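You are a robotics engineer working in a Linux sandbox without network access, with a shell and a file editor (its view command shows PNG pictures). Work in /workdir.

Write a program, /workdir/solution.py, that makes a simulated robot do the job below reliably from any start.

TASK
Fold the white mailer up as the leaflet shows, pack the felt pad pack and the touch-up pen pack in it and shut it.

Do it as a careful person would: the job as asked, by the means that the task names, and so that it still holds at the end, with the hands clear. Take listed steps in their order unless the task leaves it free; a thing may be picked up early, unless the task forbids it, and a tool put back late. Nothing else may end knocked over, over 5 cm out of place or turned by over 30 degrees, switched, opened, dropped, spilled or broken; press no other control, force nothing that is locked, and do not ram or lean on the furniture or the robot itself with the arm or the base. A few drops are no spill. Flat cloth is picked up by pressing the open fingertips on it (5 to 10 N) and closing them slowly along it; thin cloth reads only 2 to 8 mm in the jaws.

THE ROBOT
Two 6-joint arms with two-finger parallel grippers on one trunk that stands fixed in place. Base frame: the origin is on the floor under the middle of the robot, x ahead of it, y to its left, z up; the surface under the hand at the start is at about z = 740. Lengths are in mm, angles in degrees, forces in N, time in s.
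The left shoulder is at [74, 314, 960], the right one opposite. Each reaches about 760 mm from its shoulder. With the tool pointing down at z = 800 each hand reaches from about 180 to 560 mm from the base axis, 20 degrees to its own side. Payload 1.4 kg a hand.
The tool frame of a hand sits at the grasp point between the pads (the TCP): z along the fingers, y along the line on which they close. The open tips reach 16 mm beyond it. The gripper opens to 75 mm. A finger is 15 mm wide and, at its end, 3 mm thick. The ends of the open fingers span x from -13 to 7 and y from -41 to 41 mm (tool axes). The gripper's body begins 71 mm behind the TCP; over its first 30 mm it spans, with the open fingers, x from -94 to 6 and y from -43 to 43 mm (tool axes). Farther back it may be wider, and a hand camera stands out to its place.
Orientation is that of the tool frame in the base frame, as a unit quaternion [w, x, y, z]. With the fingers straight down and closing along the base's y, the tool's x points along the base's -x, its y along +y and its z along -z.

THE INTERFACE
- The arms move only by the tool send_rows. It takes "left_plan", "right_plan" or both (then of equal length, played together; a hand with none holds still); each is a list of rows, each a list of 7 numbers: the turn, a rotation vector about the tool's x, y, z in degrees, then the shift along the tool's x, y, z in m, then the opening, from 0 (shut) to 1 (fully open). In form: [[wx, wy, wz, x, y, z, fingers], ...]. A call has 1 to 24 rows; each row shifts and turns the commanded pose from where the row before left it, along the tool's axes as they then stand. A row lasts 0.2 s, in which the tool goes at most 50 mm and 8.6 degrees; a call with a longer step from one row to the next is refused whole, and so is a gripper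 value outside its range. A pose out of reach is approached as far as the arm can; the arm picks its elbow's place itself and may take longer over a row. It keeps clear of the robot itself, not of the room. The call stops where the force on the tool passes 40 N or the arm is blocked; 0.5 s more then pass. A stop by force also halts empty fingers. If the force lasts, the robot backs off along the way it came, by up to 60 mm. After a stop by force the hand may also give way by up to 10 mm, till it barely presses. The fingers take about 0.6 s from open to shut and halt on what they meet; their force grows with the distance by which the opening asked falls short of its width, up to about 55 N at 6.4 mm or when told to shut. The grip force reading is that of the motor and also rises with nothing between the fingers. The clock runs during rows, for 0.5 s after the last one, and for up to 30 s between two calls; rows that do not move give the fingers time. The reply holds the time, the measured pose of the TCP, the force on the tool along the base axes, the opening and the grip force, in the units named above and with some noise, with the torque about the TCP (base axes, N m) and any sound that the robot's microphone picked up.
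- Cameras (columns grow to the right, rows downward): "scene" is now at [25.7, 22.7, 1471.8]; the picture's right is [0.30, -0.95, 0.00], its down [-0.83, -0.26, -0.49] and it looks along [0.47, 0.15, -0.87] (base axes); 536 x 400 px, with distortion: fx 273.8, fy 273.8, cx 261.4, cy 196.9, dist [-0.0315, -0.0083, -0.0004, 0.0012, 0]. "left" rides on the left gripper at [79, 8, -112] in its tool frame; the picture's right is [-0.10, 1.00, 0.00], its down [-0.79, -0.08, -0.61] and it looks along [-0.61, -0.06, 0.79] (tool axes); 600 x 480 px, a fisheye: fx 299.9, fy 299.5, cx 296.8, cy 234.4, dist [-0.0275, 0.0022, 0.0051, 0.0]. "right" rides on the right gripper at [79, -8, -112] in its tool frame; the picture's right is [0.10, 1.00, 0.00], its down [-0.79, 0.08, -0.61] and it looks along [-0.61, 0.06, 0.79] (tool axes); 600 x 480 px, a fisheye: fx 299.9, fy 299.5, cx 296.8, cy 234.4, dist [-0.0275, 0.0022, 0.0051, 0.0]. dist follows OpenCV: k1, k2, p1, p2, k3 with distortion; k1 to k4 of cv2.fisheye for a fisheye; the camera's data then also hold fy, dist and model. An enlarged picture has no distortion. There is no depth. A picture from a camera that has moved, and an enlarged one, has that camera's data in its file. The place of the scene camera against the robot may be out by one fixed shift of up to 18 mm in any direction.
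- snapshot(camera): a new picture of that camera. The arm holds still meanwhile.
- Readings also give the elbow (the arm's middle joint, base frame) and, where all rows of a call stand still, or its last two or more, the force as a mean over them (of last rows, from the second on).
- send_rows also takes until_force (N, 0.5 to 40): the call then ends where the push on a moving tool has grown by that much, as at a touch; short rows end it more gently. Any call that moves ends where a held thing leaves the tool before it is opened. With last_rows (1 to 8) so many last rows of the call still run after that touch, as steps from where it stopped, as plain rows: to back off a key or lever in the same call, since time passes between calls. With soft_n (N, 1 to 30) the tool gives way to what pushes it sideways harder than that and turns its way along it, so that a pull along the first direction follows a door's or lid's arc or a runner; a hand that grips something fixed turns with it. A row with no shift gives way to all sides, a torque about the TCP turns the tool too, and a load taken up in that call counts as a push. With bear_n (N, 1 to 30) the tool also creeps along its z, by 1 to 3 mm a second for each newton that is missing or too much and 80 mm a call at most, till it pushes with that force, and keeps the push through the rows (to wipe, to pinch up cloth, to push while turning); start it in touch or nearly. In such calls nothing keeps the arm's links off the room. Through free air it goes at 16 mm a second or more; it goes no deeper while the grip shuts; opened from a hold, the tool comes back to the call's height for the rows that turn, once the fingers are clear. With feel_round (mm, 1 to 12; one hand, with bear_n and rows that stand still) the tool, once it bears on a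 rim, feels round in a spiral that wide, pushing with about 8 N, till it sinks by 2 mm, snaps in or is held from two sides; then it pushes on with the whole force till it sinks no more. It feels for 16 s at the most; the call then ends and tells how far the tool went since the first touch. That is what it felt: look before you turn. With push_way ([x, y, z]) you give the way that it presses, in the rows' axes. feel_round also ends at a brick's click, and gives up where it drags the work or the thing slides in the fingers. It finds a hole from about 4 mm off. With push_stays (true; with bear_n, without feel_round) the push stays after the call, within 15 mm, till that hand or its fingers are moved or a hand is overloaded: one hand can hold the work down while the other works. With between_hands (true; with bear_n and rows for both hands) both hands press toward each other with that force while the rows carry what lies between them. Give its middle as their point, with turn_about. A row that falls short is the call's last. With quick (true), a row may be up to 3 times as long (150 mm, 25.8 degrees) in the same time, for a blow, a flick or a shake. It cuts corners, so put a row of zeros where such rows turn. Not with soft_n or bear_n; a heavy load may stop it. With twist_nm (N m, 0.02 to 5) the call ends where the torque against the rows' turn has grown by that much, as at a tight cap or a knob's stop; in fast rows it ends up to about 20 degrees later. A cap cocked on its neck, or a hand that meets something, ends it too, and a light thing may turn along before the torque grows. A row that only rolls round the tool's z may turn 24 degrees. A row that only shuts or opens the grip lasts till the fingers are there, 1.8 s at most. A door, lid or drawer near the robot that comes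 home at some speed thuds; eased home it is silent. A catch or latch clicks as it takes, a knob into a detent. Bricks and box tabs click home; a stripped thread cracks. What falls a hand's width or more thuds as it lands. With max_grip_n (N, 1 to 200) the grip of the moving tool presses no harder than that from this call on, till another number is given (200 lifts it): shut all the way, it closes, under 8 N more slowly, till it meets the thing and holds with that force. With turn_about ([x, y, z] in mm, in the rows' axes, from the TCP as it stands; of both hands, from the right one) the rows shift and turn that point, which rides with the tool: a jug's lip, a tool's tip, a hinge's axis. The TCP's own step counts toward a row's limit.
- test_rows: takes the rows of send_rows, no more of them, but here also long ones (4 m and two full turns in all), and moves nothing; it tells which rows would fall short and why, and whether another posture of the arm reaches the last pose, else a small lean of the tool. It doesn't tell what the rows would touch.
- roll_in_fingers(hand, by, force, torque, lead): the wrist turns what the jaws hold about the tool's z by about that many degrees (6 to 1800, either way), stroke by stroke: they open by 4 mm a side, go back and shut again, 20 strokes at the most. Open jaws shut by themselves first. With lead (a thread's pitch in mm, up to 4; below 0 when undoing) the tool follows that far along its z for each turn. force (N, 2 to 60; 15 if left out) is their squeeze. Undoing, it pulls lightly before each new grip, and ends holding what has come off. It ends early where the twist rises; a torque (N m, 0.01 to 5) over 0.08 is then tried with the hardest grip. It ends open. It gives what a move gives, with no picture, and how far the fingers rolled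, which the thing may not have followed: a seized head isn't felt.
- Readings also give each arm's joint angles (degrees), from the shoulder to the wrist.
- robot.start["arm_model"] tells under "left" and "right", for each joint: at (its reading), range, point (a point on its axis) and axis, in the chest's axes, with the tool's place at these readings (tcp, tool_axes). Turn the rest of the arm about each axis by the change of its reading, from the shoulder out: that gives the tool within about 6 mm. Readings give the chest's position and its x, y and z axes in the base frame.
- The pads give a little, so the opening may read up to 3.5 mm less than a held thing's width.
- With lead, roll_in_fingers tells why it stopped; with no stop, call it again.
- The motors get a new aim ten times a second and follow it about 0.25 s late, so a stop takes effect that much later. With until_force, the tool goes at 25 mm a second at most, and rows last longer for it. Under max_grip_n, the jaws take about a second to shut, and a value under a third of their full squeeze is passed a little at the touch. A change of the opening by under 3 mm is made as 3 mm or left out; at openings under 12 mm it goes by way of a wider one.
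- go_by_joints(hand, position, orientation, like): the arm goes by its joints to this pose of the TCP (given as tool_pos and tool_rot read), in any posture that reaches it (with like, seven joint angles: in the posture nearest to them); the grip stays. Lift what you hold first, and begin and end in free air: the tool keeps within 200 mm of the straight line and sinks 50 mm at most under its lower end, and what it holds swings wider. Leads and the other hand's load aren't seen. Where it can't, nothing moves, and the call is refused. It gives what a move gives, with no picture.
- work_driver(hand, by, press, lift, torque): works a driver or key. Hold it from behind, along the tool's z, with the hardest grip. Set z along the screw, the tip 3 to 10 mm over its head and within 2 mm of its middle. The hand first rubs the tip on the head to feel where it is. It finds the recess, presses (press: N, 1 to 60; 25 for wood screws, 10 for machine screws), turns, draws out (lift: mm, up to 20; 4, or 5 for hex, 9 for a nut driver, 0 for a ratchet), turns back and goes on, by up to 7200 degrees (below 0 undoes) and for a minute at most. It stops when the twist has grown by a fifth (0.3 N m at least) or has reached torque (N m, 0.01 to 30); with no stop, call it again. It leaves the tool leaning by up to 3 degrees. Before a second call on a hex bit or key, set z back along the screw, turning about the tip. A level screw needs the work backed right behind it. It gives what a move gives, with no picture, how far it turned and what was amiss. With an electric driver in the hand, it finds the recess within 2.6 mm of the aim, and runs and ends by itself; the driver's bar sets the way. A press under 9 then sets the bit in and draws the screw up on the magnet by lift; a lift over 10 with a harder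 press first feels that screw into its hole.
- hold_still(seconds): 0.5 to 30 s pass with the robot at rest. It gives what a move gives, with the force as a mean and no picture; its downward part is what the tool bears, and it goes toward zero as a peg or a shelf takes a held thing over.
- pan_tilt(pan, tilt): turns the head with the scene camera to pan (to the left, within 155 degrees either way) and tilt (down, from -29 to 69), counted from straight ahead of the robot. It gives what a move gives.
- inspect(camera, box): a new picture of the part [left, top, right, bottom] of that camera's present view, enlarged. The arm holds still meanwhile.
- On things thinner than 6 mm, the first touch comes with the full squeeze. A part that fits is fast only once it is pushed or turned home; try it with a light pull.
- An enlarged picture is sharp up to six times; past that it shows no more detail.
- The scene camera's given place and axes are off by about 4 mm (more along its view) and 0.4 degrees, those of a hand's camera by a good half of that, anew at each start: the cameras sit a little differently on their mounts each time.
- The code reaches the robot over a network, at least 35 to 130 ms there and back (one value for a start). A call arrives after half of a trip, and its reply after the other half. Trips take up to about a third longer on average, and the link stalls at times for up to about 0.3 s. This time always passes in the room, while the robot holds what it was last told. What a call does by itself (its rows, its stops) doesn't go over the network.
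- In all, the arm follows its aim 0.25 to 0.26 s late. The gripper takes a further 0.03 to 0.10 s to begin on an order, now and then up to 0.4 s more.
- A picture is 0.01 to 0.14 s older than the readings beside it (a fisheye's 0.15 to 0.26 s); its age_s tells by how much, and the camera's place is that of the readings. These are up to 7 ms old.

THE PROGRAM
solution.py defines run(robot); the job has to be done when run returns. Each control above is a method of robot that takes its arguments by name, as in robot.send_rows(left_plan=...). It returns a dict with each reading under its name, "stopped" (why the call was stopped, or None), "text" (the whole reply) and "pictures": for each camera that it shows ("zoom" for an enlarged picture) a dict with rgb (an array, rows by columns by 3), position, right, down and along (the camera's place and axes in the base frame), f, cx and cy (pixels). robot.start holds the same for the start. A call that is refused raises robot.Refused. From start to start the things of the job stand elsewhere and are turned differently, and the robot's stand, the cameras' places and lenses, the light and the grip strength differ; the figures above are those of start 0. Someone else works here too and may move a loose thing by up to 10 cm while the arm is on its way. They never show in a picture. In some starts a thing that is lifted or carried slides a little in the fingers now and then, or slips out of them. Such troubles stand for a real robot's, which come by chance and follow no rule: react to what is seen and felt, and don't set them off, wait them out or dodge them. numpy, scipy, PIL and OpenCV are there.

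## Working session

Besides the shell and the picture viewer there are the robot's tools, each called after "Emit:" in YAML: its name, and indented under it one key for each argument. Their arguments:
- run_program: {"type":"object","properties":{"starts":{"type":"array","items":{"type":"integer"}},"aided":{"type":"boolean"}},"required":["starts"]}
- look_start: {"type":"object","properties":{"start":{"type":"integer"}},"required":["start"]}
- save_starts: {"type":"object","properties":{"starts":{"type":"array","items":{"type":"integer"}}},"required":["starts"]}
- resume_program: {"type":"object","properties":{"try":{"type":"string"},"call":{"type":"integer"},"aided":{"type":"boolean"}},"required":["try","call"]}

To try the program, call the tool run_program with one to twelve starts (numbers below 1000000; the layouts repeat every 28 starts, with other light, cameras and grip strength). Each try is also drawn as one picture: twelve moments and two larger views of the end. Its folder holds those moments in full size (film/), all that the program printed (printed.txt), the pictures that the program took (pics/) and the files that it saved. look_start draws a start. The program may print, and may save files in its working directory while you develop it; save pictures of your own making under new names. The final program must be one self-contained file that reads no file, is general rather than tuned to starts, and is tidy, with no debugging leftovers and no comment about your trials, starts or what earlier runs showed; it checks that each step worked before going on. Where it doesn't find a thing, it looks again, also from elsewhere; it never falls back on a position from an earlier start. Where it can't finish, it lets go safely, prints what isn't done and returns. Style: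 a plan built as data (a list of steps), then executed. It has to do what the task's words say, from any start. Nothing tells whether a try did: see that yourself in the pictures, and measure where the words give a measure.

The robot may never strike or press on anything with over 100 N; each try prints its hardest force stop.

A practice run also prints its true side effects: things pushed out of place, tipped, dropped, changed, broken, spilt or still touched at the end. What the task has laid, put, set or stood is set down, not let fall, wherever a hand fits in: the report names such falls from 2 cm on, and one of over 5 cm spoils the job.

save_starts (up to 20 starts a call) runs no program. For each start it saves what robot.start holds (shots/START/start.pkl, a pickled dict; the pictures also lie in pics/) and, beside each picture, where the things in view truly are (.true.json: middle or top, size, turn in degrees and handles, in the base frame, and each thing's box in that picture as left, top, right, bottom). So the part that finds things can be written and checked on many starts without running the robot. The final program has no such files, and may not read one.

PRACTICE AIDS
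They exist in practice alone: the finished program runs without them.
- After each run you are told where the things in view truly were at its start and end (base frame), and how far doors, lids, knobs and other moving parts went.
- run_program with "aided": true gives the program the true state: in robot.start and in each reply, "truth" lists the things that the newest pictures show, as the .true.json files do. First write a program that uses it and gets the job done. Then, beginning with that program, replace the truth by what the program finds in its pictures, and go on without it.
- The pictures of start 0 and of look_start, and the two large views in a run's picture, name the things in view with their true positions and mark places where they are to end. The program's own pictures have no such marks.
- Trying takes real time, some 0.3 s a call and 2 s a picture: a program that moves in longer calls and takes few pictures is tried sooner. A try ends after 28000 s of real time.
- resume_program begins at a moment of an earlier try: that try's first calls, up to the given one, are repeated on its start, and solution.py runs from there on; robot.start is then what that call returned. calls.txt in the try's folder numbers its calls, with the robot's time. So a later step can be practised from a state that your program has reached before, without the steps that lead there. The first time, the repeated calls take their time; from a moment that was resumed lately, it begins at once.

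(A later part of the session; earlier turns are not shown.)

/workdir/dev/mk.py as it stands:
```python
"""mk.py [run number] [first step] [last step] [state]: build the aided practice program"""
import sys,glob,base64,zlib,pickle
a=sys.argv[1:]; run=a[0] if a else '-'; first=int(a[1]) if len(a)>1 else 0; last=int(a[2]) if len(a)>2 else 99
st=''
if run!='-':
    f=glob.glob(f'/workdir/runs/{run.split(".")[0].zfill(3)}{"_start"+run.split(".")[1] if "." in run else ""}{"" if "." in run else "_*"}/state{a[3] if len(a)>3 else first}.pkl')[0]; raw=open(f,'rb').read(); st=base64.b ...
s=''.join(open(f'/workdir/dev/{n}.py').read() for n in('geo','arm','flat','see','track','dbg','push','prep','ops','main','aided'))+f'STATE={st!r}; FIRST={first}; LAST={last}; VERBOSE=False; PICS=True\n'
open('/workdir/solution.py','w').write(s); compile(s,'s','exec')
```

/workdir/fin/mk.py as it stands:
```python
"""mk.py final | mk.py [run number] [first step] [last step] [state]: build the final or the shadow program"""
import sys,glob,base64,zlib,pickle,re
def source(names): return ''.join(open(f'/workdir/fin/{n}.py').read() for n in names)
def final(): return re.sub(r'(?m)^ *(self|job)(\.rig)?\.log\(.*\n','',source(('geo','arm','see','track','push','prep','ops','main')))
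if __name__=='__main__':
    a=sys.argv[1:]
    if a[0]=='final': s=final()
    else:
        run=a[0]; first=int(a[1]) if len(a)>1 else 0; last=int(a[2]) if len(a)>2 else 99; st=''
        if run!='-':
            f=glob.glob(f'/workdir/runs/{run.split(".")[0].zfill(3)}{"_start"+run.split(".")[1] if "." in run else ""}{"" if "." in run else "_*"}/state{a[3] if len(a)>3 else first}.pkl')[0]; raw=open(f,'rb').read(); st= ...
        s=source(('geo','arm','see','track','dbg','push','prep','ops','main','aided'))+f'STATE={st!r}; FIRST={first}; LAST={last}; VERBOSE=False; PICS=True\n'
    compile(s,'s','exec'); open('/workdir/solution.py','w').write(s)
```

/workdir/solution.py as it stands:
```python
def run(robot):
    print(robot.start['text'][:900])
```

```bash
cd /workdir; ls fin; wc -l fin/*.py; cat fin/arm.py
```

```text
aided.py
arm.py
clear.py
dbg.py
ends.py
ex.py
geo.py
lint.py
main.py
mk.py
ops.py
prep.py
probe.py
psim.py
push.py
rt.py
same.py
see.py
surv.py
t.py
track.py
    93 fin/aided.py
   264 fin/arm.py
    17 fin/clear.py
    17 fin/dbg.py
    13 fin/ends.py
     6 fin/ex.py
   217 fin/geo.py
     7 fin/lint.py
    93 fin/main.py
    13 fin/mk.py
   597 fin/ops.py
   338 fin/prep.py
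     4 fin/probe.py
    73 fin/psim.py
   138 fin/push.py
    25 fin/rt.py
    37 fin/same.py
   218 fin/see.py
    14 fin/surv.py
    11 fin/t.py
   230 fin/track.py
  2425 total


# ---------------------------------------------------------------- the arms
JOINTS = [0, 1, 3, 4, 5, 6]
TIP = 16.0
END = (0, 0, TIP)
OPENING = 75.0
# In the tool frame: marks on the open fingertips, the outermost points of the hand, the wrist and its motor.
TIP_MARKS = np.array([[5.2, -39.4, 14.3], [5.2, 39.4, 14.3]])
HAND = np.array([(x, y, z) for y in (-1, 1) for x, y, z in ((0, 41 * y, 16), (-30, 62 * y, -56), (-94, 50 * y, -60),
                                                            (105, 22 * y, -112), (-44, 30 * y, -195))])
WRIST = (-44, 0, -166)
WRIST_MOTOR = [(-142, 0, -150), (-142, 0, -200)]


def tips_at(point, R, spot=END):
    """The tool's pose in orientation R at which this spot of the hand lies at this point."""
    return pose(point - R @ spot, R)


class Trouble(Exception):
    """A step did not work."""


class Arm:
    """One arm: its joints, what was last commanded, and how its true pose differs from its readings."""
    # Joint offsets, sag per N m, and the shift of the arm's foot: expected values and spreads.
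    USUAL = np.array([0, 0, 0, 0, 0, 0, .08, .5, 1, 0, 0, 0])
    SPREAD = np.array([1.5, 2.5, 3, 4, 3, 3, .1, .3, .7, 9, 9, 7])
    STIFFNESS = np.array([4, 6, 3.7, .3, .28, .15])  # N m per degree

    def __init__(self, name, start):
        model = start['arm_model'][name]
        self.name, self.side = name, 1 if name == 'left' else -1
        self.chest = pose(start['chest position'])
        self.zero, self.range, self.points, self.axes = (
            np.array(model[key], float)[JOINTS] for key in ('at', 'range', 'point', 'axis'))
        self.axes = unit(self.axes)
        self.home = pose(model['tcp'], Rotation.from_matrix(np.array(model['tool_axes']).T).as_matrix())
        self.errors = self.USUAL.copy()
        self.sightings = []
        self.read(start)
        self.local_q, self.local = self.q, np.zeros(6)
        self.mount = inv(self.reading) @ camera_pose(start['pictures'][name])
        self.grip, self.astray = self.width, False
        self.let_be()

    def let_be(self):
        """Take the present readings as what is commanded."""
        self.command, self.goal_q, self.push = self.reading, self.q, np.zeros(3)

    def read(self, reply):
        w, *xyz = reply[self.name + '_tool_rot']
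        self.reading = pose(reply[self.name + '_tool_pos'], Rotation.from_quat([*xyz, w]).as_matrix())
        self.q = np.array(reply[self.name + '_joint angles'], float)[JOINTS]
        self.width = reply[self.name + '_gripper_width']

    def chain(self, q):
        """Tool pose, and each joint's axis and point, at the joint angles q."""
        T, axes, points = self.chest, [], []
        for angle, point, axis in zip(q - self.zero, self.points, self.axes):
            axes.append(T[:3, :3] @ axis)
            points.append(at(T, point))
            T = T @ hinge(point, axis, angle)
        return T @ self.home, np.array(axes), np.array(points)

    def true_chain(self, q, errors=None):
        """The same as they truly stand, with the joints' offsets and their sag under the arm's weight."""
        near = np.exp(-np.sum(((q - self.local_q) / [25, 25, 40, 40, 40, 70]) ** 2)) if errors is None else 0
        errors = self.errors if errors is None else errors
        T, axes, points = self.chain(q)
        centres = np.r_[(points[1:4] + points[2:5]) / 2, points[5:], [at(T, [-44, 0, -85])]]
        weights = np.array([11.8, 8.8, 4.4, 3.9, 6.9])
        q = q + errors[:6]
        for j in (1, 2, 3):
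            lever = weights[j - 1:] @ (centres[j - 1:] - points[j]) / 1000
            q[j] += errors[5 + j] * (lever[0] * axes[j, 1] - lever[1] * axes[j, 0])
        T, axes, points = self.chain(q)
        return nudge(pose(errors[9:]) @ T, self.local * near), axes, points + errors[9:]

    def truly(self, q, reading, errors=None):
        """The true pose of the tool that goes with these readings."""
        return self.true_chain(q, errors)[0] @ inv(self.chain(q)[0]) @ reading

    @property
    def now(self):
        return self.truly(self.q, self.reading)

    @property
    def goal(self):
        return self.true_chain(self.goal_q)[0]

    def give(self, q, push):
        """How far the soft joints must be commanded beyond q for the fingertips to exert this force."""
        T, axes, points = self.chain(q)
        return np.cross(axes, at(T, [0, 0, TIP]) - points) @ push / 1000 / self.STIFFNESS

    def solve(self, T, q):
        """Joint readings near q that put the tool truly at T, and by how much (mm and degrees) they miss it.
        At the end of its reach the hand leans, rather than that the fingertips fall short."""
        low, high = self.range[:, 0] + [2, 2, 24, 2, 8, 2], self.range[:, 1] - 2
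        for _ in range(25):
            here, axes, points = self.true_chain(q)
            d, w = at(T, END) - at(here, END), gap(here, T)[1]
            J, free = np.r_[np.radians(np.cross(axes, at(here, END) - points)).T, axes.T * .5], np.ones(6, bool)
            for _ in range(2):
                step = np.linalg.solve((J * free).T @ (J * free) + .005 * np.eye(6), (J * free).T @ np.r_[d, w * .5])
                free &= np.where(step < 0, q > low, q < high)
            if np.abs(step).max() < .01:
                break
            q = np.clip(q + step * min(1, 20 / np.abs(step).max()), low, high)
        return q, np.linalg.norm(np.r_[d, w])

    def postures(self, poses):
        """Joint readings that take the tool through these poses, as far as they are within reach."""
        q, miss = self.solve(poses[0], np.array([10., 40, 100, 0, 80, 0]))
        if miss > .5:
            q = np.r_[q[:5], -.8 * q[5]]
        for T in poses:
            q, miss = self.solve(T, q)
            if miss > .5:
                return
            yield q

    def margin(self, q):
        """Degrees to the nearest stop of a joint, or to a stretched elbow."""
        return (np.abs(self.range - q[:, None]).min(1) - [0, 0, 15, 0, 0, 0]).min()

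    def learn(self, camera, weight=1.0):
        """Take in where the hand's camera truly stood at the present readings."""
        self.sightings.append((self.q, self.reading, camera @ inv(self.mount), weight))

        def misfit(x):
            rows = [(x - self.USUAL) / self.SPREAD]
            for q, reading, seen, w in self.sightings:
                d, t = gap(self.truly(q, reading, x), seen)
                rows.append(np.r_[d / .9, t / .3] * w)
            return np.concatenate(rows)
        self.errors = least_squares(misfit, self.errors, x_scale=self.SPREAD, loss='soft_l1', f_scale=2,
                                    max_nfev=6).x
        self.local_q = self.q
        self.local = .8 * np.concatenate(gap(self.truly(self.q, self.reading, self.errors), self.sightings[-1][2]))


class Rig:
    """Both arms, moved along waypoints given as true poses."""

    def __init__(self, robot):
        self.robot = robot
        self.arms = {name: Arm(name, robot.start) for name in HANDS}
        self.left, self.right = self.arms['left'], self.arms['right']
        self.reply, self.heard = robot.start, set()

    def call(self, control, **arguments):
        self.reply = getattr(self.robot, control)(**arguments)
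        self.heard.update(re.findall(r'\w+', self.reply.get('heard', '')))
        if 'left_tool_pos' in self.reply:
            for arm in self.arms.values():
                arm.read(self.reply)
        return self.reply

    def move(self, paths, speed=20.0, spin=6.0, rest=0, **options):
        """paths: for each moving arm a list of waypoints. A waypoint is a pose, an opening in mm, a force in N
        (as a list) that the fingertips are to exert, a tuple of these, or None. Tells why it stopped, if it did."""
        track = {arm: [(arm.goal, arm.grip, arm.push)] for arm in paths}
        for k in range(max(map(len, paths.values()))):
            ends, n = {}, 1
            for arm, path in paths.items():
                T, grip, push = before = track[arm][-1]
                item = path[k] if k < len(path) else None
                for part in item if isinstance(item, tuple) else (item,):
                    if isinstance(part, np.ndarray):
                        T = part
                    elif isinstance(part, list):
                        push = np.array(part, float)
                    elif isinstance(part, (int, float)):
                        grip = part
                ends[arm] = T, grip, push
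                d, w = gap(before[0], T)
                n = max(n, np.linalg.norm(d) / speed, np.linalg.norm(w) / spin, abs(grip - before[1]) / 25,
                        np.linalg.norm(push - before[2]) / 5)
            n = int(np.ceil(n - 1e-3))
            for arm in paths:
                (A, a, f), (B, b, g) = track[arm][-1], ends[arm]
                track[arm] += [(blend(A, B, t), a + (b - a) * t, f + (g - f) * t) for t in np.arange(1, n + 1) / n]
        plans = {}
        for arm, steps in track.items():
            q, plans[arm] = arm.goal_q, []
            for T, grip, push in steps[1:] + steps[-1:] * rest:
                q, miss = arm.solve(T, q)
                if miss > 16:
                    raise Trouble(f'the {arm.name} arm does not reach {T[:3, 3].round()}')
                plans[arm].append((q, grip, push))
        return self.play(plans, **options)

    def travel(self, routes, **options):
        """Go through free air by the joints, which never runs into their stops.
        routes: for each moving arm a list of joint readings."""
        plans = {}
        for arm, route in routes.items():
            corners = np.array([arm.goal_q, *route])
            rows = np.r_[0, np.abs(np.diff(corners, axis=0) / [3, 3, 3.5, 5, 5, 6]).max(1).cumsum()]
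            plans[arm] = corners, rows
        n = int(max(rows[-1] for _, rows in plans.values())) + 1
        stopped = self.play({arm: [(np.array(along(rows[-1] * k / n, rows, *corners.T)), arm.grip, np.zeros(3))
                                   for k in range(1, n + 1)] for arm, (corners, rows) in plans.items()}, **options)
        for arm in routes:
            self.anchor(arm)
        return stopped

    def settle(self):
        """Wait till the arms are at rest."""
        for _ in range(4):
            before = {arm: arm.q for arm in self.arms.values()}
            if all(np.abs(arm.goal_q - q).max() < 1.5 for arm, q in before.items()):
                return
            self.call('hold_still', seconds=.6)
            if all(np.abs(arm.q - q).max() < .15 for arm, q in before.items()):
                return

    def dwell(self, seconds):
        self.call('hold_still', seconds=min(seconds, 30))

    def snapshot(self, arm):
        self.settle()
        return self.call('snapshot', camera=arm.name)['pictures'][arm.name]

    def play(self, plans, carrying=False, **options):
        """Send lists of (joint readings, opening, force), one row each. Tells why it stopped, if it did."""
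        while any(plans.values()):
            rows = {}
            for arm, plan in plans.items():
                rows[arm.name + '_plan'] = []
                for arm.goal_q, arm.grip, arm.push in plan[:24]:
                    T = arm.chain(arm.goal_q + arm.give(arm.goal_q, arm.push))[0]
                    d, w = gap(arm.command, T)
                    T = blend(arm.command, T, 1 / max(1, np.linalg.norm(d) / 49, np.linalg.norm(w) / 8.5))
                    step, arm.command = inv(arm.command) @ T, T
                    row = [*turn_of(step[:3, :3]), *step[:3, 3] / 1000, np.clip(arm.grip / OPENING, 0, 1)]
                    rows[arm.name + '_plan'].append([float(v) for v in row])
            aims = {arm: arm.command for arm in self.arms.values()}
            reply, done = self.call('send_rows', **rows, **options), 24
            stopped = reply['stopped']
            for arm in self.arms.values():
                short = next((reply[key] for key in reply if key.startswith(arm.name + ' hand out of reach')), None)
                if reply['stopped'] or short:
                    arm.let_be()
                    arm.astray = True
                if short and np.linalg.norm(gap(arm.reading, aims[arm])[0]) > 20:
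                    stopped = short
            if stopped:
                if carrying or 'left the tool' not in stopped:
                    return stopped
                done = min(int(re.search(r'row (\d+)', stopped).group(1)), min(map(len, plans.values())) - 1)
            plans = {arm: plan[done:] for arm, plan in plans.items()}
        return None

    def anchor(self, arm):
        """After a stop or a row that fell short the commanded pose is not known exactly; in free air, name it anew."""
        if arm.astray:
            x, y, z, w = Rotation.from_matrix(arm.command[:3, :3]).as_quat()
            self.call('go_by_joints', hand=arm.name, position=arm.command[:3, 3].tolist(), orientation=[w, x, y, z],
                      like=np.insert(arm.q, 2, 0).tolist())
            arm.astray = False
```

```bash
cd /workdir; python fin/mk.py final; wc -l solution.py; cat fin/push.py
```

```text
2037 solution.py


# ---------------------------------------------------------------- pushing the flat blank about
# The middle of the blank's weight, and how far that spreads. Places in the table's plane are complex numbers.
HUB, GYRATION = 38., 130.
OUTLINE = EDGE_POINT[::6] @ [1, 1j, 0] - HUB
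# Places on the cut edges with room for a fingertip, and the way in which it pushes there.
RIMS, PUSHES = np.array([(x - HUB + side * y * 1j, u + side * v * 1j) for side in (1, -1) for x, y, u, v in (
    (47.5, 185, -1, 0), (-47.5, 185, 1, 0), (30, 213, 0, -1), (-25, 213, 0, -1), (-77, 136.6, 0, -1),
    (77, 136.6, 0, -1), (-109.4, 72, 1, 0), (-109.4, 30, 1, 0), (169, 130.3, 0, -1), (193, 106, -.94, -.33),
    (144, 124, .55, -.83), (228, 77, 0, -1), (259.8, 35, -1, 0))]).T
GRID = np.stack(np.broadcast_arrays(*np.ogrid[0:900:5, -600:600:5], TABLE), -1)


def off_leaflet(leaflet, points):
    """The least distance of these points from the leaflet, which leans back from its near left corner."""
    x, y, z = np.moveaxis(np.asarray(points), -1, 0)
    if leaflet is None:
        return np.full(x.shape[:-1], np.inf)
    ahead, beside = leaflet[0] + .5 * (z - TABLE) - x, y - leaflet[1]
    return np.where((ahead > 0) & (beside > 0), np.hypot(ahead, beside), np.maximum(ahead, beside)).min(-1)


def off_packs(packs, points):
    """The least distance of these points from the packs, as seen from above."""
    return np.min([(np.abs(at(inv(T), points)[..., :2]) - PACKS[name][:2] / 2).max(-1).min(-1)
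                   for name, T in packs.items()], axis=0)


def cells(places):
    """The indices of these places in GRID."""
    return np.clip(places.real / 5 + .5, 0, 179).astype(int), np.clip(places.imag / 5 + 120.5, 0, 239).astype(int)


def in_plane(blank):
    """Where the blank's hub is, and its turn."""
    return at(blank, HUB * X) @ [1, 1j, 0], blank[:3, 0] @ [1, 1j, 0]


def two_finger_moves():
    """For two places on the edge, the slides and turns that pushes there bring about without any friction."""
    twists = unit(np.c_[PUSHES.real, PUSHES.imag, (RIMS.conj() * PUSHES).imag / GYRATION])
    for i, j in itertools.permutations(range(len(RIMS)), 2):
        line = (RIMS[j] - RIMS[i]) / abs(RIMS[j] - RIMS[i])
        jammed = min((line / PUSHES[i]).real, -(line / PUSHES[j]).real) > .65 or twists[i] @ twists[j] < -.8
        for share in () if jammed else (.08, .25, .42, .58, .75, .92):
            yield (i, j), unit(share * twists[i] + (1 - share) * twists[j])


class Pusher:
    """Plans strokes in which a flat-lying fingertip of each hand pushes the blank by its edges."""
    STEP, STEPS = 8., 18
    # In the tool frame: where the flat-lying hand comes too low to pass over a pack.
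    BELLY = np.array([(0, 0, 16), (-15, 0, -25), (0, 0, -65), (-60, 0, -65), *[(x, 0, -105) for x in (0, -45, -90)]])

    def __init__(self, arms, edge, leaflet, packs):
        self.arms, self.edge, self.leaflet, self.packs = arms, edge, leaflet, packs
        self.pairs, twists = map(np.array, zip(*two_finger_moves()))
        self.turns = np.exp(1j * np.outer(twists[:, 2] * self.STEP / GYRATION, np.arange(self.STEPS + 1)))
        slides = (twists @ [self.STEP, self.STEP * 1j, 0])[:, None] * (self.turns[:, 1:] + self.turns[:, :-1]) / 2
        self.hubs = np.c_[np.zeros(len(slides)), slides.cumsum(1)]
        self.used = np.zeros((len(RIMS),) * 2)
        self.tools = {arm: np.array([tool(-azimuth * arm.side, 33, -90 * arm.side) for azimuth in (40, 60, 80, 100)])
                      for arm in arms}
        self.charts = {arm: np.array([self.chart(arm, R) for R in self.tools[arm]]) for arm in arms}
        points = GRID[..., None, :]
        self.free = np.min([off_leaflet(leaflet, points), off_packs(packs, points), GRID[..., 0] - 65], axis=0)

    def chart(self, arm, R):
        """Where on the table the fingertip can lie in this orientation."""
        hand, belly = (GRID[..., None, :] + (part - END) @ R.T for part in (np.r_[HAND, WRIST_MOTOR], self.BELLY))
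        x, y, _ = np.moveaxis(GRID + R @ [-44, 0, -182] - arm.points[0], -1, 0)
        reach, swing = np.hypot(x, y), arm.side * wrap(np.degrees(np.arctan2(R[1, 2], R[0, 2]) - np.arctan2(y, x)))
        return ((reach > 250) & (reach < np.interp(swing, [-120, -60, -20], [455, 530, 555])) & (swing > -120)
                & (swing < 25) & (GRID[..., 0] > self.edge + 8) & (hand[..., 0].min(-1) > 168)
                & (off_leaflet(self.leaflet, hand) > 20) & (off_packs(self.packs, belly) > 24))

    def room(self, hubs, turns):
        """How far the blank in these poses is from the leaflet, the packs, the robot and the table's edge."""
        outlines = np.asarray(hubs)[..., None] + np.multiply.outer(turns, OUTLINE)
        return np.minimum(self.free[cells(outlines)].min(-1), np.real(hubs) - self.edge - 60)

    def follow(self, arm, hubs, turns, rims):
        """For each route of the blank: the hand's best orientation, its fingertip's places, and which it can take.
        The first place is where the fingertip is set down."""
        ways, tools = turns * PUSHES[rims, None], self.tools[arm]
        slant = ways / np.exp(1j * np.arctan2(tools[:, 1, 2], tools[:, 0, 2]))[:, None, None]
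        tips = hubs + turns * RIMS[rims, None] - ways * (6 * np.abs(slant.imag) + .5 * slant.real)
        tips = np.concatenate([(tips - 12 * ways)[..., :1], tips], -1)
        free = self.charts[arm][(np.arange(len(tools))[:, None, None], *cells(tips))]
        free[..., 1:] &= slant.real > -.2
        best = free.cumprod(-1).sum(-1).argmax(0), np.arange(len(rims))
        return tools[best[0]], tips[best], free[best]

    def strokes(self, hub, yaw, enough):
        """The moves that can be made from this pose: their pairs of places, the blank's poses along them,
        how many steps each can have, and each hand's orientation and places."""
        left, right = (self.follow(arm, hub, np.array([[yaw]]), np.arange(len(RIMS)))[2].all(1) for arm in self.arms)
        usable = left[self.pairs[:, 0]] & right[self.pairs[:, 1]]
        pairs, hubs, turns = self.pairs[usable], hub + yaw * self.hubs[usable], yaw * self.turns[usable]
        hands = left, right = [self.follow(arm, hubs, turns, rims) for arm, rims in zip(self.arms, pairs.T)]
        free = left[2] & right[2] & (left[1].imag > right[1].imag + 50)
        free[:, 1:] &= self.room(hubs, turns) > enough
        return pairs, hubs, turns, free.cumprod(1).sum(1) - 2, hands

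    def plan(self, blank, goal, margin):
        """Each hand's poses for the first of the fewest strokes that lead the blank to the goal.
        A blank that lies far off is hard to reach, so that counts as a longer way. Places at which the fingers
        have pushed before count as dearer, so a stroke that fails is not repeated."""
        start, (goal_hub, goal_turn) = in_plane(blank), in_plane(goal)
        enough = min(margin, self.room(*start) - 3, self.room(goal_hub, goal_turn) - 3)
        queue, seen, best, count = [(0, 0, 0, start, None)], set(), (np.inf, None), itertools.count(1)
        for _ in range(400):
            if not queue or best[0] <= 6:
                break
            _, _, cost, here, first = heapq.heappop(queue)
            pairs, hubs, turns, steps, hands = self.strokes(*here, enough)
            moves, lengths = np.nonzero(np.arange(self.STEPS) < steps[:, None])
            hubs, turns = hubs[moves, lengths + 1] - goal_hub, turns[moves, lengths + 1]
            offs = np.c_[hubs.real, hubs.imag, np.angle(turns / goal_turn) * GYRATION]
            rests = np.linalg.norm(offs * [1, 1, 1.3], axis=1) + 2 * np.maximum(offs[:, 0] - 30, 0)
            costs = cost + 1 + lengths / 30 + (0 if first else .6 * self.used[tuple(pairs[moves].T)])
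            order = np.argsort(costs + rests / 40)
            bins = (offs / 14).round() @ [1, 1e3, 1e6]
            for k in order[np.sort(np.unique(bins[order], return_index=True)[1])]:
                stroke = first or (pairs[moves[k]], hands, moves[k], lengths[k] + 3)
                if rests[k] < best[0] > 6:
                    best = rests[k], stroke
                if bins[k] not in seen:
                    seen.add(bins[k])
                    there = hubs[k] + goal_hub, turns[k]
                    heapq.heappush(queue, (costs[k] + rests[k] / 40, next(count), costs[k], there, stroke))
        if best[1] is None:
            raise Trouble('the mailer lies out of reach')
        pair, hands, move, length = best[1]
        self.used[tuple(pair)] += 1
        return {arm: [tips_at([tip.real, tip.imag, FLOOR + 1], tools[move]) for tip in tips[move, :length]]
                for arm, (tools, tips, _) in zip(self.arms, hands)}
```

```bash
cd /workdir; cat fin/prep.py
```

```text
# ---------------------------------------------------------------- getting ready
GRASP_HEIGHT = 8
# The head's pan and tilt from which to look for the mailer, one after the other.
GAZES = [(0, 60), (0, 54), (15, 58), (-15, 58), (0, 66), (30, 58)]
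# From where the hands' cameras look at the blank: the place against its middle, and azimuth, dip and roll.
SIGHTS = [(-70, 130, 130, 50, 80, 0), (-20, 110, 90, 85, 55, 0), (-30, 100, 80, 80, 50, 70),
          (-70, 110, 80, 20, 55, 0), (-50, 110, 80, 50, 55, -60)]


def at_rest(arm, aside=420):
    """A hand's pose high up and out of the head camera's view."""
    return pose([250, arm.side * aside, 950], DOWN)


def lowest(R, opening):
    """The corner of the fingertips that is lowest in this orientation."""
    corners = np.array([[x, y, TIP] for x in (-6, 6) for y in (-opening / 2, opening / 2)])
    height = corners @ R[2]
    return corners[height < height.min() + .01].mean(0)


def grasps(pack, dip, offset=0.):
    """The two poses that take a pack by its long sides, with the fingers leaning only along it."""
    return [tips_at([*at(pack, -way * offset * X)[:2], TABLE + GRASP_HEIGHT], tool(heading(pack) + 90 - 90 * way, dip))
            for way in (1, -1)]


def carried(start, end, spin, n=7):
    """Poses from start to the place end, turned by spin about the upright on the way."""
    return [pose(start[:3, 3] + (end - start[:3, 3]) * t, rot(Z, spin * t) @ start[:3, :3])
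            for t in np.linspace(0, 1, n)]


class Bench:
    """Finding the things, and bringing them to where both hands can work on them."""

    def __init__(self, robot):
        self.rig = Rig(robot)
        self.left, self.right = self.rig.left, self.rig.right
        self.eyes = self.box = self.place = self.edge = self.leaflet = None
        self.packs, self.taken, self.calibrations, self.tries = {}, {}, 0, 0

    def other(self, arm):
        return self.left if arm is self.right else self.right

    def move(self, paths, **options):
        stopped = self.rig.move(paths, **options)
        if stopped:
            raise Trouble(stopped)

    def go(self, arm, *waypoints, **options):
        self.move({arm: list(waypoints)}, **options)

    def clearance(self, arm, q):
        """How far the hand and forearm are from the leaflet in this posture."""
        T, _, points = arm.true_chain(q)
        links = [points[2:5].mean(0), *points[2:5], 2 * points[4] - at(T, WRIST)]
        return min(off_leaflet(self.leaflet, at(T, HAND)), off_leaflet(self.leaflet, links) - 45)

    def ease(self, arm, poses):
        """The least margin to the joints' stops (degrees) and the leaflet (mm) at these poses; -1 if out of reach."""
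        margins = [min(arm.margin(q), self.clearance(arm, q) - 10) for q in arm.postures(poses)]
        return min(margins) if len(margins) == len(poses) else -1

    def free_route(self, arm, goal):
        """Joint readings through which the arm gets to this pose, if need be by way of places nearer the robot."""
        def drawn(T, height):
            return [*arm.postures([pose([min(T[0, 3], 390), T[1, 3], max(T[2, 3], height)], T[:3, :3])])]

        def routes():
            yield end
            for height in (860, 920):
                first, second = drawn(arm.goal, height), drawn(goal, height)
                yield from (second + end, first + end, first + second + end)
            yield first + [*arm.postures([at_rest(arm)])] + second + end

        def room(route):
            steps = [q for a, b in zip([arm.goal_q, *route], route) for q in np.linspace(a, b, 12)]
            return [min(self.clearance(arm, q), at(arm.true_chain(q)[0], HAND)[:, 2].min() - TABLE) for q in steps]
        end = [*arm.postures([goal])]
        if not end:
            raise Trouble(f'the {arm.name} arm does not reach {goal[:3, 3].round()}')
        for route in routes():
            rooms = room(route)
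            if min(rooms) > min(30, rooms[0] - 4, rooms[-1] - 4):
                return route
        raise Trouble(f'the {arm.name} arm finds no free way')

    def travel(self, goals, **options):
        stopped = self.rig.travel({arm: self.free_route(arm, T) for arm, T in goals.items()}, **options)
        if stopped:
            raise Trouble(stopped)

    def clear_view(self, *arms, aside=420):
        self.travel({arm: at_rest(arm, aside) for arm in arms or (self.left, self.right)})

    def find_blank(self, level=False):
        for aside in (None, 420, 520):
            if aside:
                self.clear_view(aside=aside)
            self.box = self.eyes.blank(level)
            if self.box is not None:
                return
        raise Trouble('the flat mailer is not to be seen')

    def survey(self):
        """Find the blank, the table's edge and the leaflet, and choose a work place."""
        self.clear_view()
        self.eyes = Eyes(self.rig, *GAZES[self.tries])
        self.find_blank(level=True)
        view = self.eyes.wide()
        self.edge = spot_table_edge(view)
        self.leaflet = spot_leaflet(view, self.box, self.edge)
        if self.leaflet is None:
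            self.leaflet = spot_leaflet(self.eyes.glance(-25), self.box, self.edge)
        self.choose_place()

    def choose_place(self):
        """Where both hands reach the mailer, clear of the leaflet. On a far table it juts over the edge."""
        near, left = (np.inf, -np.inf) if self.leaflet is None else self.leaflet
        x = np.median([self.edge + 128, 434, near - 100] if self.edge < 315 else [self.edge + 70, 434, self.edge + 80])
        self.place = on_table(x, max(20, left + np.interp(near - x, [100, 170, 220], [168, 152, 120])))

    def sight(self, arm, wide=False):
        """Learn from the flat blank in the hand's camera where the hand truly is."""
        pic = self.rig.snapshot(arm)
        if not arm.sightings:
            arm.mount = fit_mount(pic, arm.mount)
        tilts = [(0, 0, 0), *np.r_[np.eye(3), -np.eye(3)] * 5] if wide else [(0, 0, 0)]
        reaches = (40, 25, 14, 8, 4, 3, 3) if wide else (8, 4, 3, 3)
        for tilt in tilts:
            guess = nudge(arm.now, [0, 0, 0, *tilt])
            camera, _, count, share = fit_flat(pic, lambda x: (nudge(guess, x) @ arm.mount, self.box),
                                               np.array([8, 8, 8, 4, 4, 4.]), reaches)
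            if share > .75 and count > 60:
                arm.learn(camera)
                return True
        return False

    def calibrate(self):
        """Show each hand's camera the blank from five postures."""
        kept = {arm: (list(arm.sightings), arm.errors) for arm in (self.left, self.right)}
        blank = self.box
        middle = np.clip(blank[:3, 3], [390, -40, 0], [450, 90, FLOOR])
        self.move({arm: [OPENING] for arm in kept})
        for x, y, z, azimuth, dip, roll in SIGHTS:
            self.travel({arm: pose(middle + [x, arm.side * y, z], tool(-arm.side * azimuth, dip, -arm.side * roll))
                         for arm in kept})
            self.move({arm: [None] for arm in kept}, rest=1)
            for arm in kept:
                self.sight(arm, wide=len(arm.sightings) < 4)
        self.clear_view()
        self.find_blank()
        shift = np.abs(at(self.box, EDGE_POINT) - at(blank, EDGE_POINT)).max()
        if shift > 2 or any(len(arm.sightings) < len(old) + 4 for arm, (old, _) in kept.items()):
            for arm in kept:
                (arm.sightings, arm.errors), arm.local = kept[arm], np.zeros(6)
            raise Trouble('the hand cameras did not see the mailer lying still')
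        self.calibrations += 1

    def hand_view(self, arm):
        pic = self.rig.snapshot(arm)
        return View(pic, arm.now @ arm.mount)

    def views(self, arm):
        """Pictures of the table, from more and more places."""
        yield self.eyes.wide()
        for aside in (420, 520, 320):
            self.clear_view(aside=aside)
            yield self.eyes.wide()
            yield from map(self.hand_view, (arm, self.other(arm)))
        yield from map(self.eyes.glance, (30 * arm.side, -30 * arm.side))

    def find_pack(self, name, arm):
        for view in self.views(arm):
            pack = spot_pack(view, name)
            if pack is not None:
                self.packs[name] = pack
                return pack
        raise Trouble(f'the {name} is not to be seen')

    def best_way(self, arm, ways):
        """Of these lists of poses, the first that stays well off the joints' stops and the leaflet, or the best."""
        best = (3, None)
        for way in ways:
            ease = self.ease(arm, [raised(way[0], 70), *way, raised(way[-1], 70)])
            best = max(best, (ease, way), key=lambda option: option[0])
            if ease > 18:
                break
        return best[1]

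    def pull_in(self, arm, pack):
        """Draw a pack that lies too far off toward the shoulder, with the fingertips on its top."""
        away = unit((pack[:3, 3] - arm.points[0]) * [1, 1, 0])
        R = tool(np.degrees(np.arctan2(away[1], away[0])), 46)
        T = tips_at([*pack[:2, 3], TABLE + 17], R, lowest(R, 0))
        self.travel({arm: nudge(T, [*away[:2] * -40, 70, 0, 0, 0])})
        self.go(arm, (raised(T, 25), 16))
        near = pose(-away * 90) @ T
        self.go(arm, T, [0, 0, -5], (near, list(-2 * away - 5 * Z)), [0, 0, 0], raised(near, 70), speed=8)

    def take(self, arm, name, ways):
        """Grip a pack. ways(pack) lists ways to carry it, each beginning with a grasp; the one chosen is returned."""
        pack, width, confirmed = self.find_pack(name, arm), PACKS[name][1], False
        for _ in range(6):
            way = self.best_way(arm, ways(pack))
            if way is None:
                self.pull_in(arm, pack)
                seen = None
            else:
                self.travel({arm: raised(way[0], 70)})
                self.go(arm, OPENING, rest=1)
                seen = spot_pack(self.hand_view(arm), name)
                if seen is None and confirmed:
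                    # Glare can hide a pack from the hand's camera; the head's has seen it here twice.
                    seen = pack
            if seen is None:
                self.clear_view(arm)
                before, pack = pack, self.find_pack(name, arm)
                confirmed = np.linalg.norm(gap(before, pack)[0]) < 6
                continue
            swing = wrap(2 * (heading(seen) - heading(pack))) / 2
            if np.linalg.norm(gap(pack, seen)[0]) < 15 and abs(swing) < 8:
                break
            pack = seen
        else:
            raise Trouble(f'the {name} cannot be reached')
        self.log('seen %s' % np.r_[gap(pack, seen)[0][:2], swing])
        grasp = slid(pack, [*gap(pack, seen)[0][:2], swing]) @ inv(pack) @ way[0]
        self.go(arm, raised(grasp, 26), speed=8, rest=1)
        still = spot_pack(self.hand_view(arm), name)
        self.log('still %s' % (still is not None and gap(seen, still)[0][:2]))
        shift = gap(seen, seen if still is None else still)[0]
        if 8 < np.linalg.norm(shift) < 35:
            grasp = pose(shift) @ grasp
            self.go(arm, raised(grasp, 26), speed=8, rest=1)
        if np.linalg.norm(shift) < 35:
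            self.go(arm, min(OPENING, width + 26), grasp, speed=8, rest=1)
            if gap(grasp, arm.now)[0][2] < 5:
                self.set_grip(arm, 0)
        self.log('gripped')
        if abs(arm.width - width) > 6:
            self.release(arm, OPENING)
            raise Trouble(f'the {name} was moved, or the fingers missed it')
        self.taken[arm] = grasp
        return [grasp, *way[1:]]

    def set_grip(self, arm, opening):
        """Shut the fingers gently on a pack or open them, in one step: an opening near its width would crush it."""
        arm.grip = opening
        self.taken.pop(arm, None)
        self.go(arm, None, rest=3 if opening else 6, max_grip_n=10)

    def carry(self, arm, name, *poses, speed=14):
        self.go(arm, *poses, speed=speed, spin=5, rest=1, carrying=True)
        if arm.width < PACKS[name][1] - 6:
            raise Trouble(f'the {name} slipped out of the fingers')

    def release(self, arm, opening):
        self.set_grip(arm, opening)
        self.go(arm, (raised(arm.goal, 70), [0, 0, 0]), speed=10, max_grip_n=200)

    def put_back(self, arm):
        """Set a pack that is still in the hand down where it was taken."""
        self.go(arm, raised(arm.goal, max(0, TABLE + 100 - at(arm.goal, END)[2])), speed=10)
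        self.travel({arm: raised(self.taken[arm], 95)})
        self.go(arm, self.taken[arm], speed=8, rest=1)
        self.release(arm, OPENING)

    def parked(self, name):
        """Whether a pack lies clear of the room that the hands and the mailer need, and within easy reach."""
        if name not in self.packs:
            return False
        x, y, _ = at(self.packs[name], CUBE * PACKS[name]).T
        return np.abs(y - self.place[1, 3]).min() > 335 and x.mean() < self.place[0, 3] + 66

    def park(self, name, arm):
        """Set a pack aside, lengthwise to the robot if it can, carrying it just over the table."""
        self.find_pack(name, arm)
        if self.parked(name):
            return
        past_blank = min((at(self.box, EDGE_POINT)[:, 1] * arm.side).max() + 110, 510)
        spot = np.array([max(self.place[0, 3] - 20, self.edge + 80),
                         arm.side * max(arm.side * self.place[1, 3] + 405, past_blank), 0])

        def ways(pack):
            square = -wrap(2 * heading(pack)) / 2
            for spin, dip in itertools.product((square, square / 2, 0, 35, -35, 70, -70), (90, 75, 60)):
                for grasp in grasps(pack, dip):
                    yield carried(grasp, spot + grasp[:3, 3] * Z + rot(Z, spin) @ gap(pack, grasp)[0] * (X + Y), spin)
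        way = self.take(arm, name, ways)
        self.carry(arm, name, *[raised(T, 14) for T in way])
        self.carry(arm, name, (way[-1], [0, 0, -2]), speed=4)
        self.log('down')
        self.release(arm, min(OPENING, PACKS[name][1] + 20))
        self.clear_view(arm)
        self.find_pack(name, arm)

    def shove(self, paths):
        """Skim the fingertips over the table, a step at a time, and lift them as soon as one of them sticks."""
        def ways(k):
            return {arm: unit(gap(path[k - 1], path[k])[0]) for arm, path in paths.items()}
        stopped = self.rig.move({arm: [raised(path[0], 8), (path[0], [0, 0, -1.5])] for arm, path in paths.items()},
                                speed=8)
        for k in range(1, len(paths[self.left])):
            if stopped or any(np.linalg.norm(at(arm.goal, END) - at(arm.now, END)) > 9 for arm in paths):
                break
            stopped = self.rig.move({arm: [(paths[arm][k], list(.8 * way - 1.5 * Z))] for arm, way in ways(k).items()},
                                    speed=7)
        self.log('stroke %d of %d' % (k, len(paths[self.left]) - 1))
        back = {arm: pose(at(arm.now, END) - at(arm.goal, END) - 3 * ways(k)[arm]) @ arm.goal for arm in paths}
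        self.rig.move({arm: [([0, 0, 0], raised(T, 4)), raised(T, 60)] for arm, T in back.items()}, speed=14)

    def in_place(self):
        d, w = gap(self.box, self.place)
        return abs(d[0]) < 10 and -14 < d[1] < 9 and abs(w[2]) < 3

    def slide_blank(self):
        """Slide and turn the flat blank to its place between a fingertip of each hand, stroke by stroke.
        After that the packs are to be looked for anew."""
        pusher = Pusher((self.left, self.right), self.edge, self.leaflet, self.packs)
        for _ in range(24):
            self.find_blank()
            if self.in_place():
                self.packs.clear()
                return
            paths, blank = pusher.plan(self.box, self.place, max(25 - 9 * self.tries, 7)), self.box
            self.travel({arm: raised(path[0], 50) for arm, path in paths.items()})
            self.move({arm: [0] for arm in paths})
            if not any([self.sight(arm) for arm in paths]):
                self.find_blank()
                if np.abs(at(self.box, EDGE_POINT) - at(blank, EDGE_POINT)).max() > 8:
                    continue
                self.travel({arm: raised(path[0], 50) for arm, path in paths.items()})
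            self.shove(paths)
        raise Trouble('the mailer does not follow the fingers')
```

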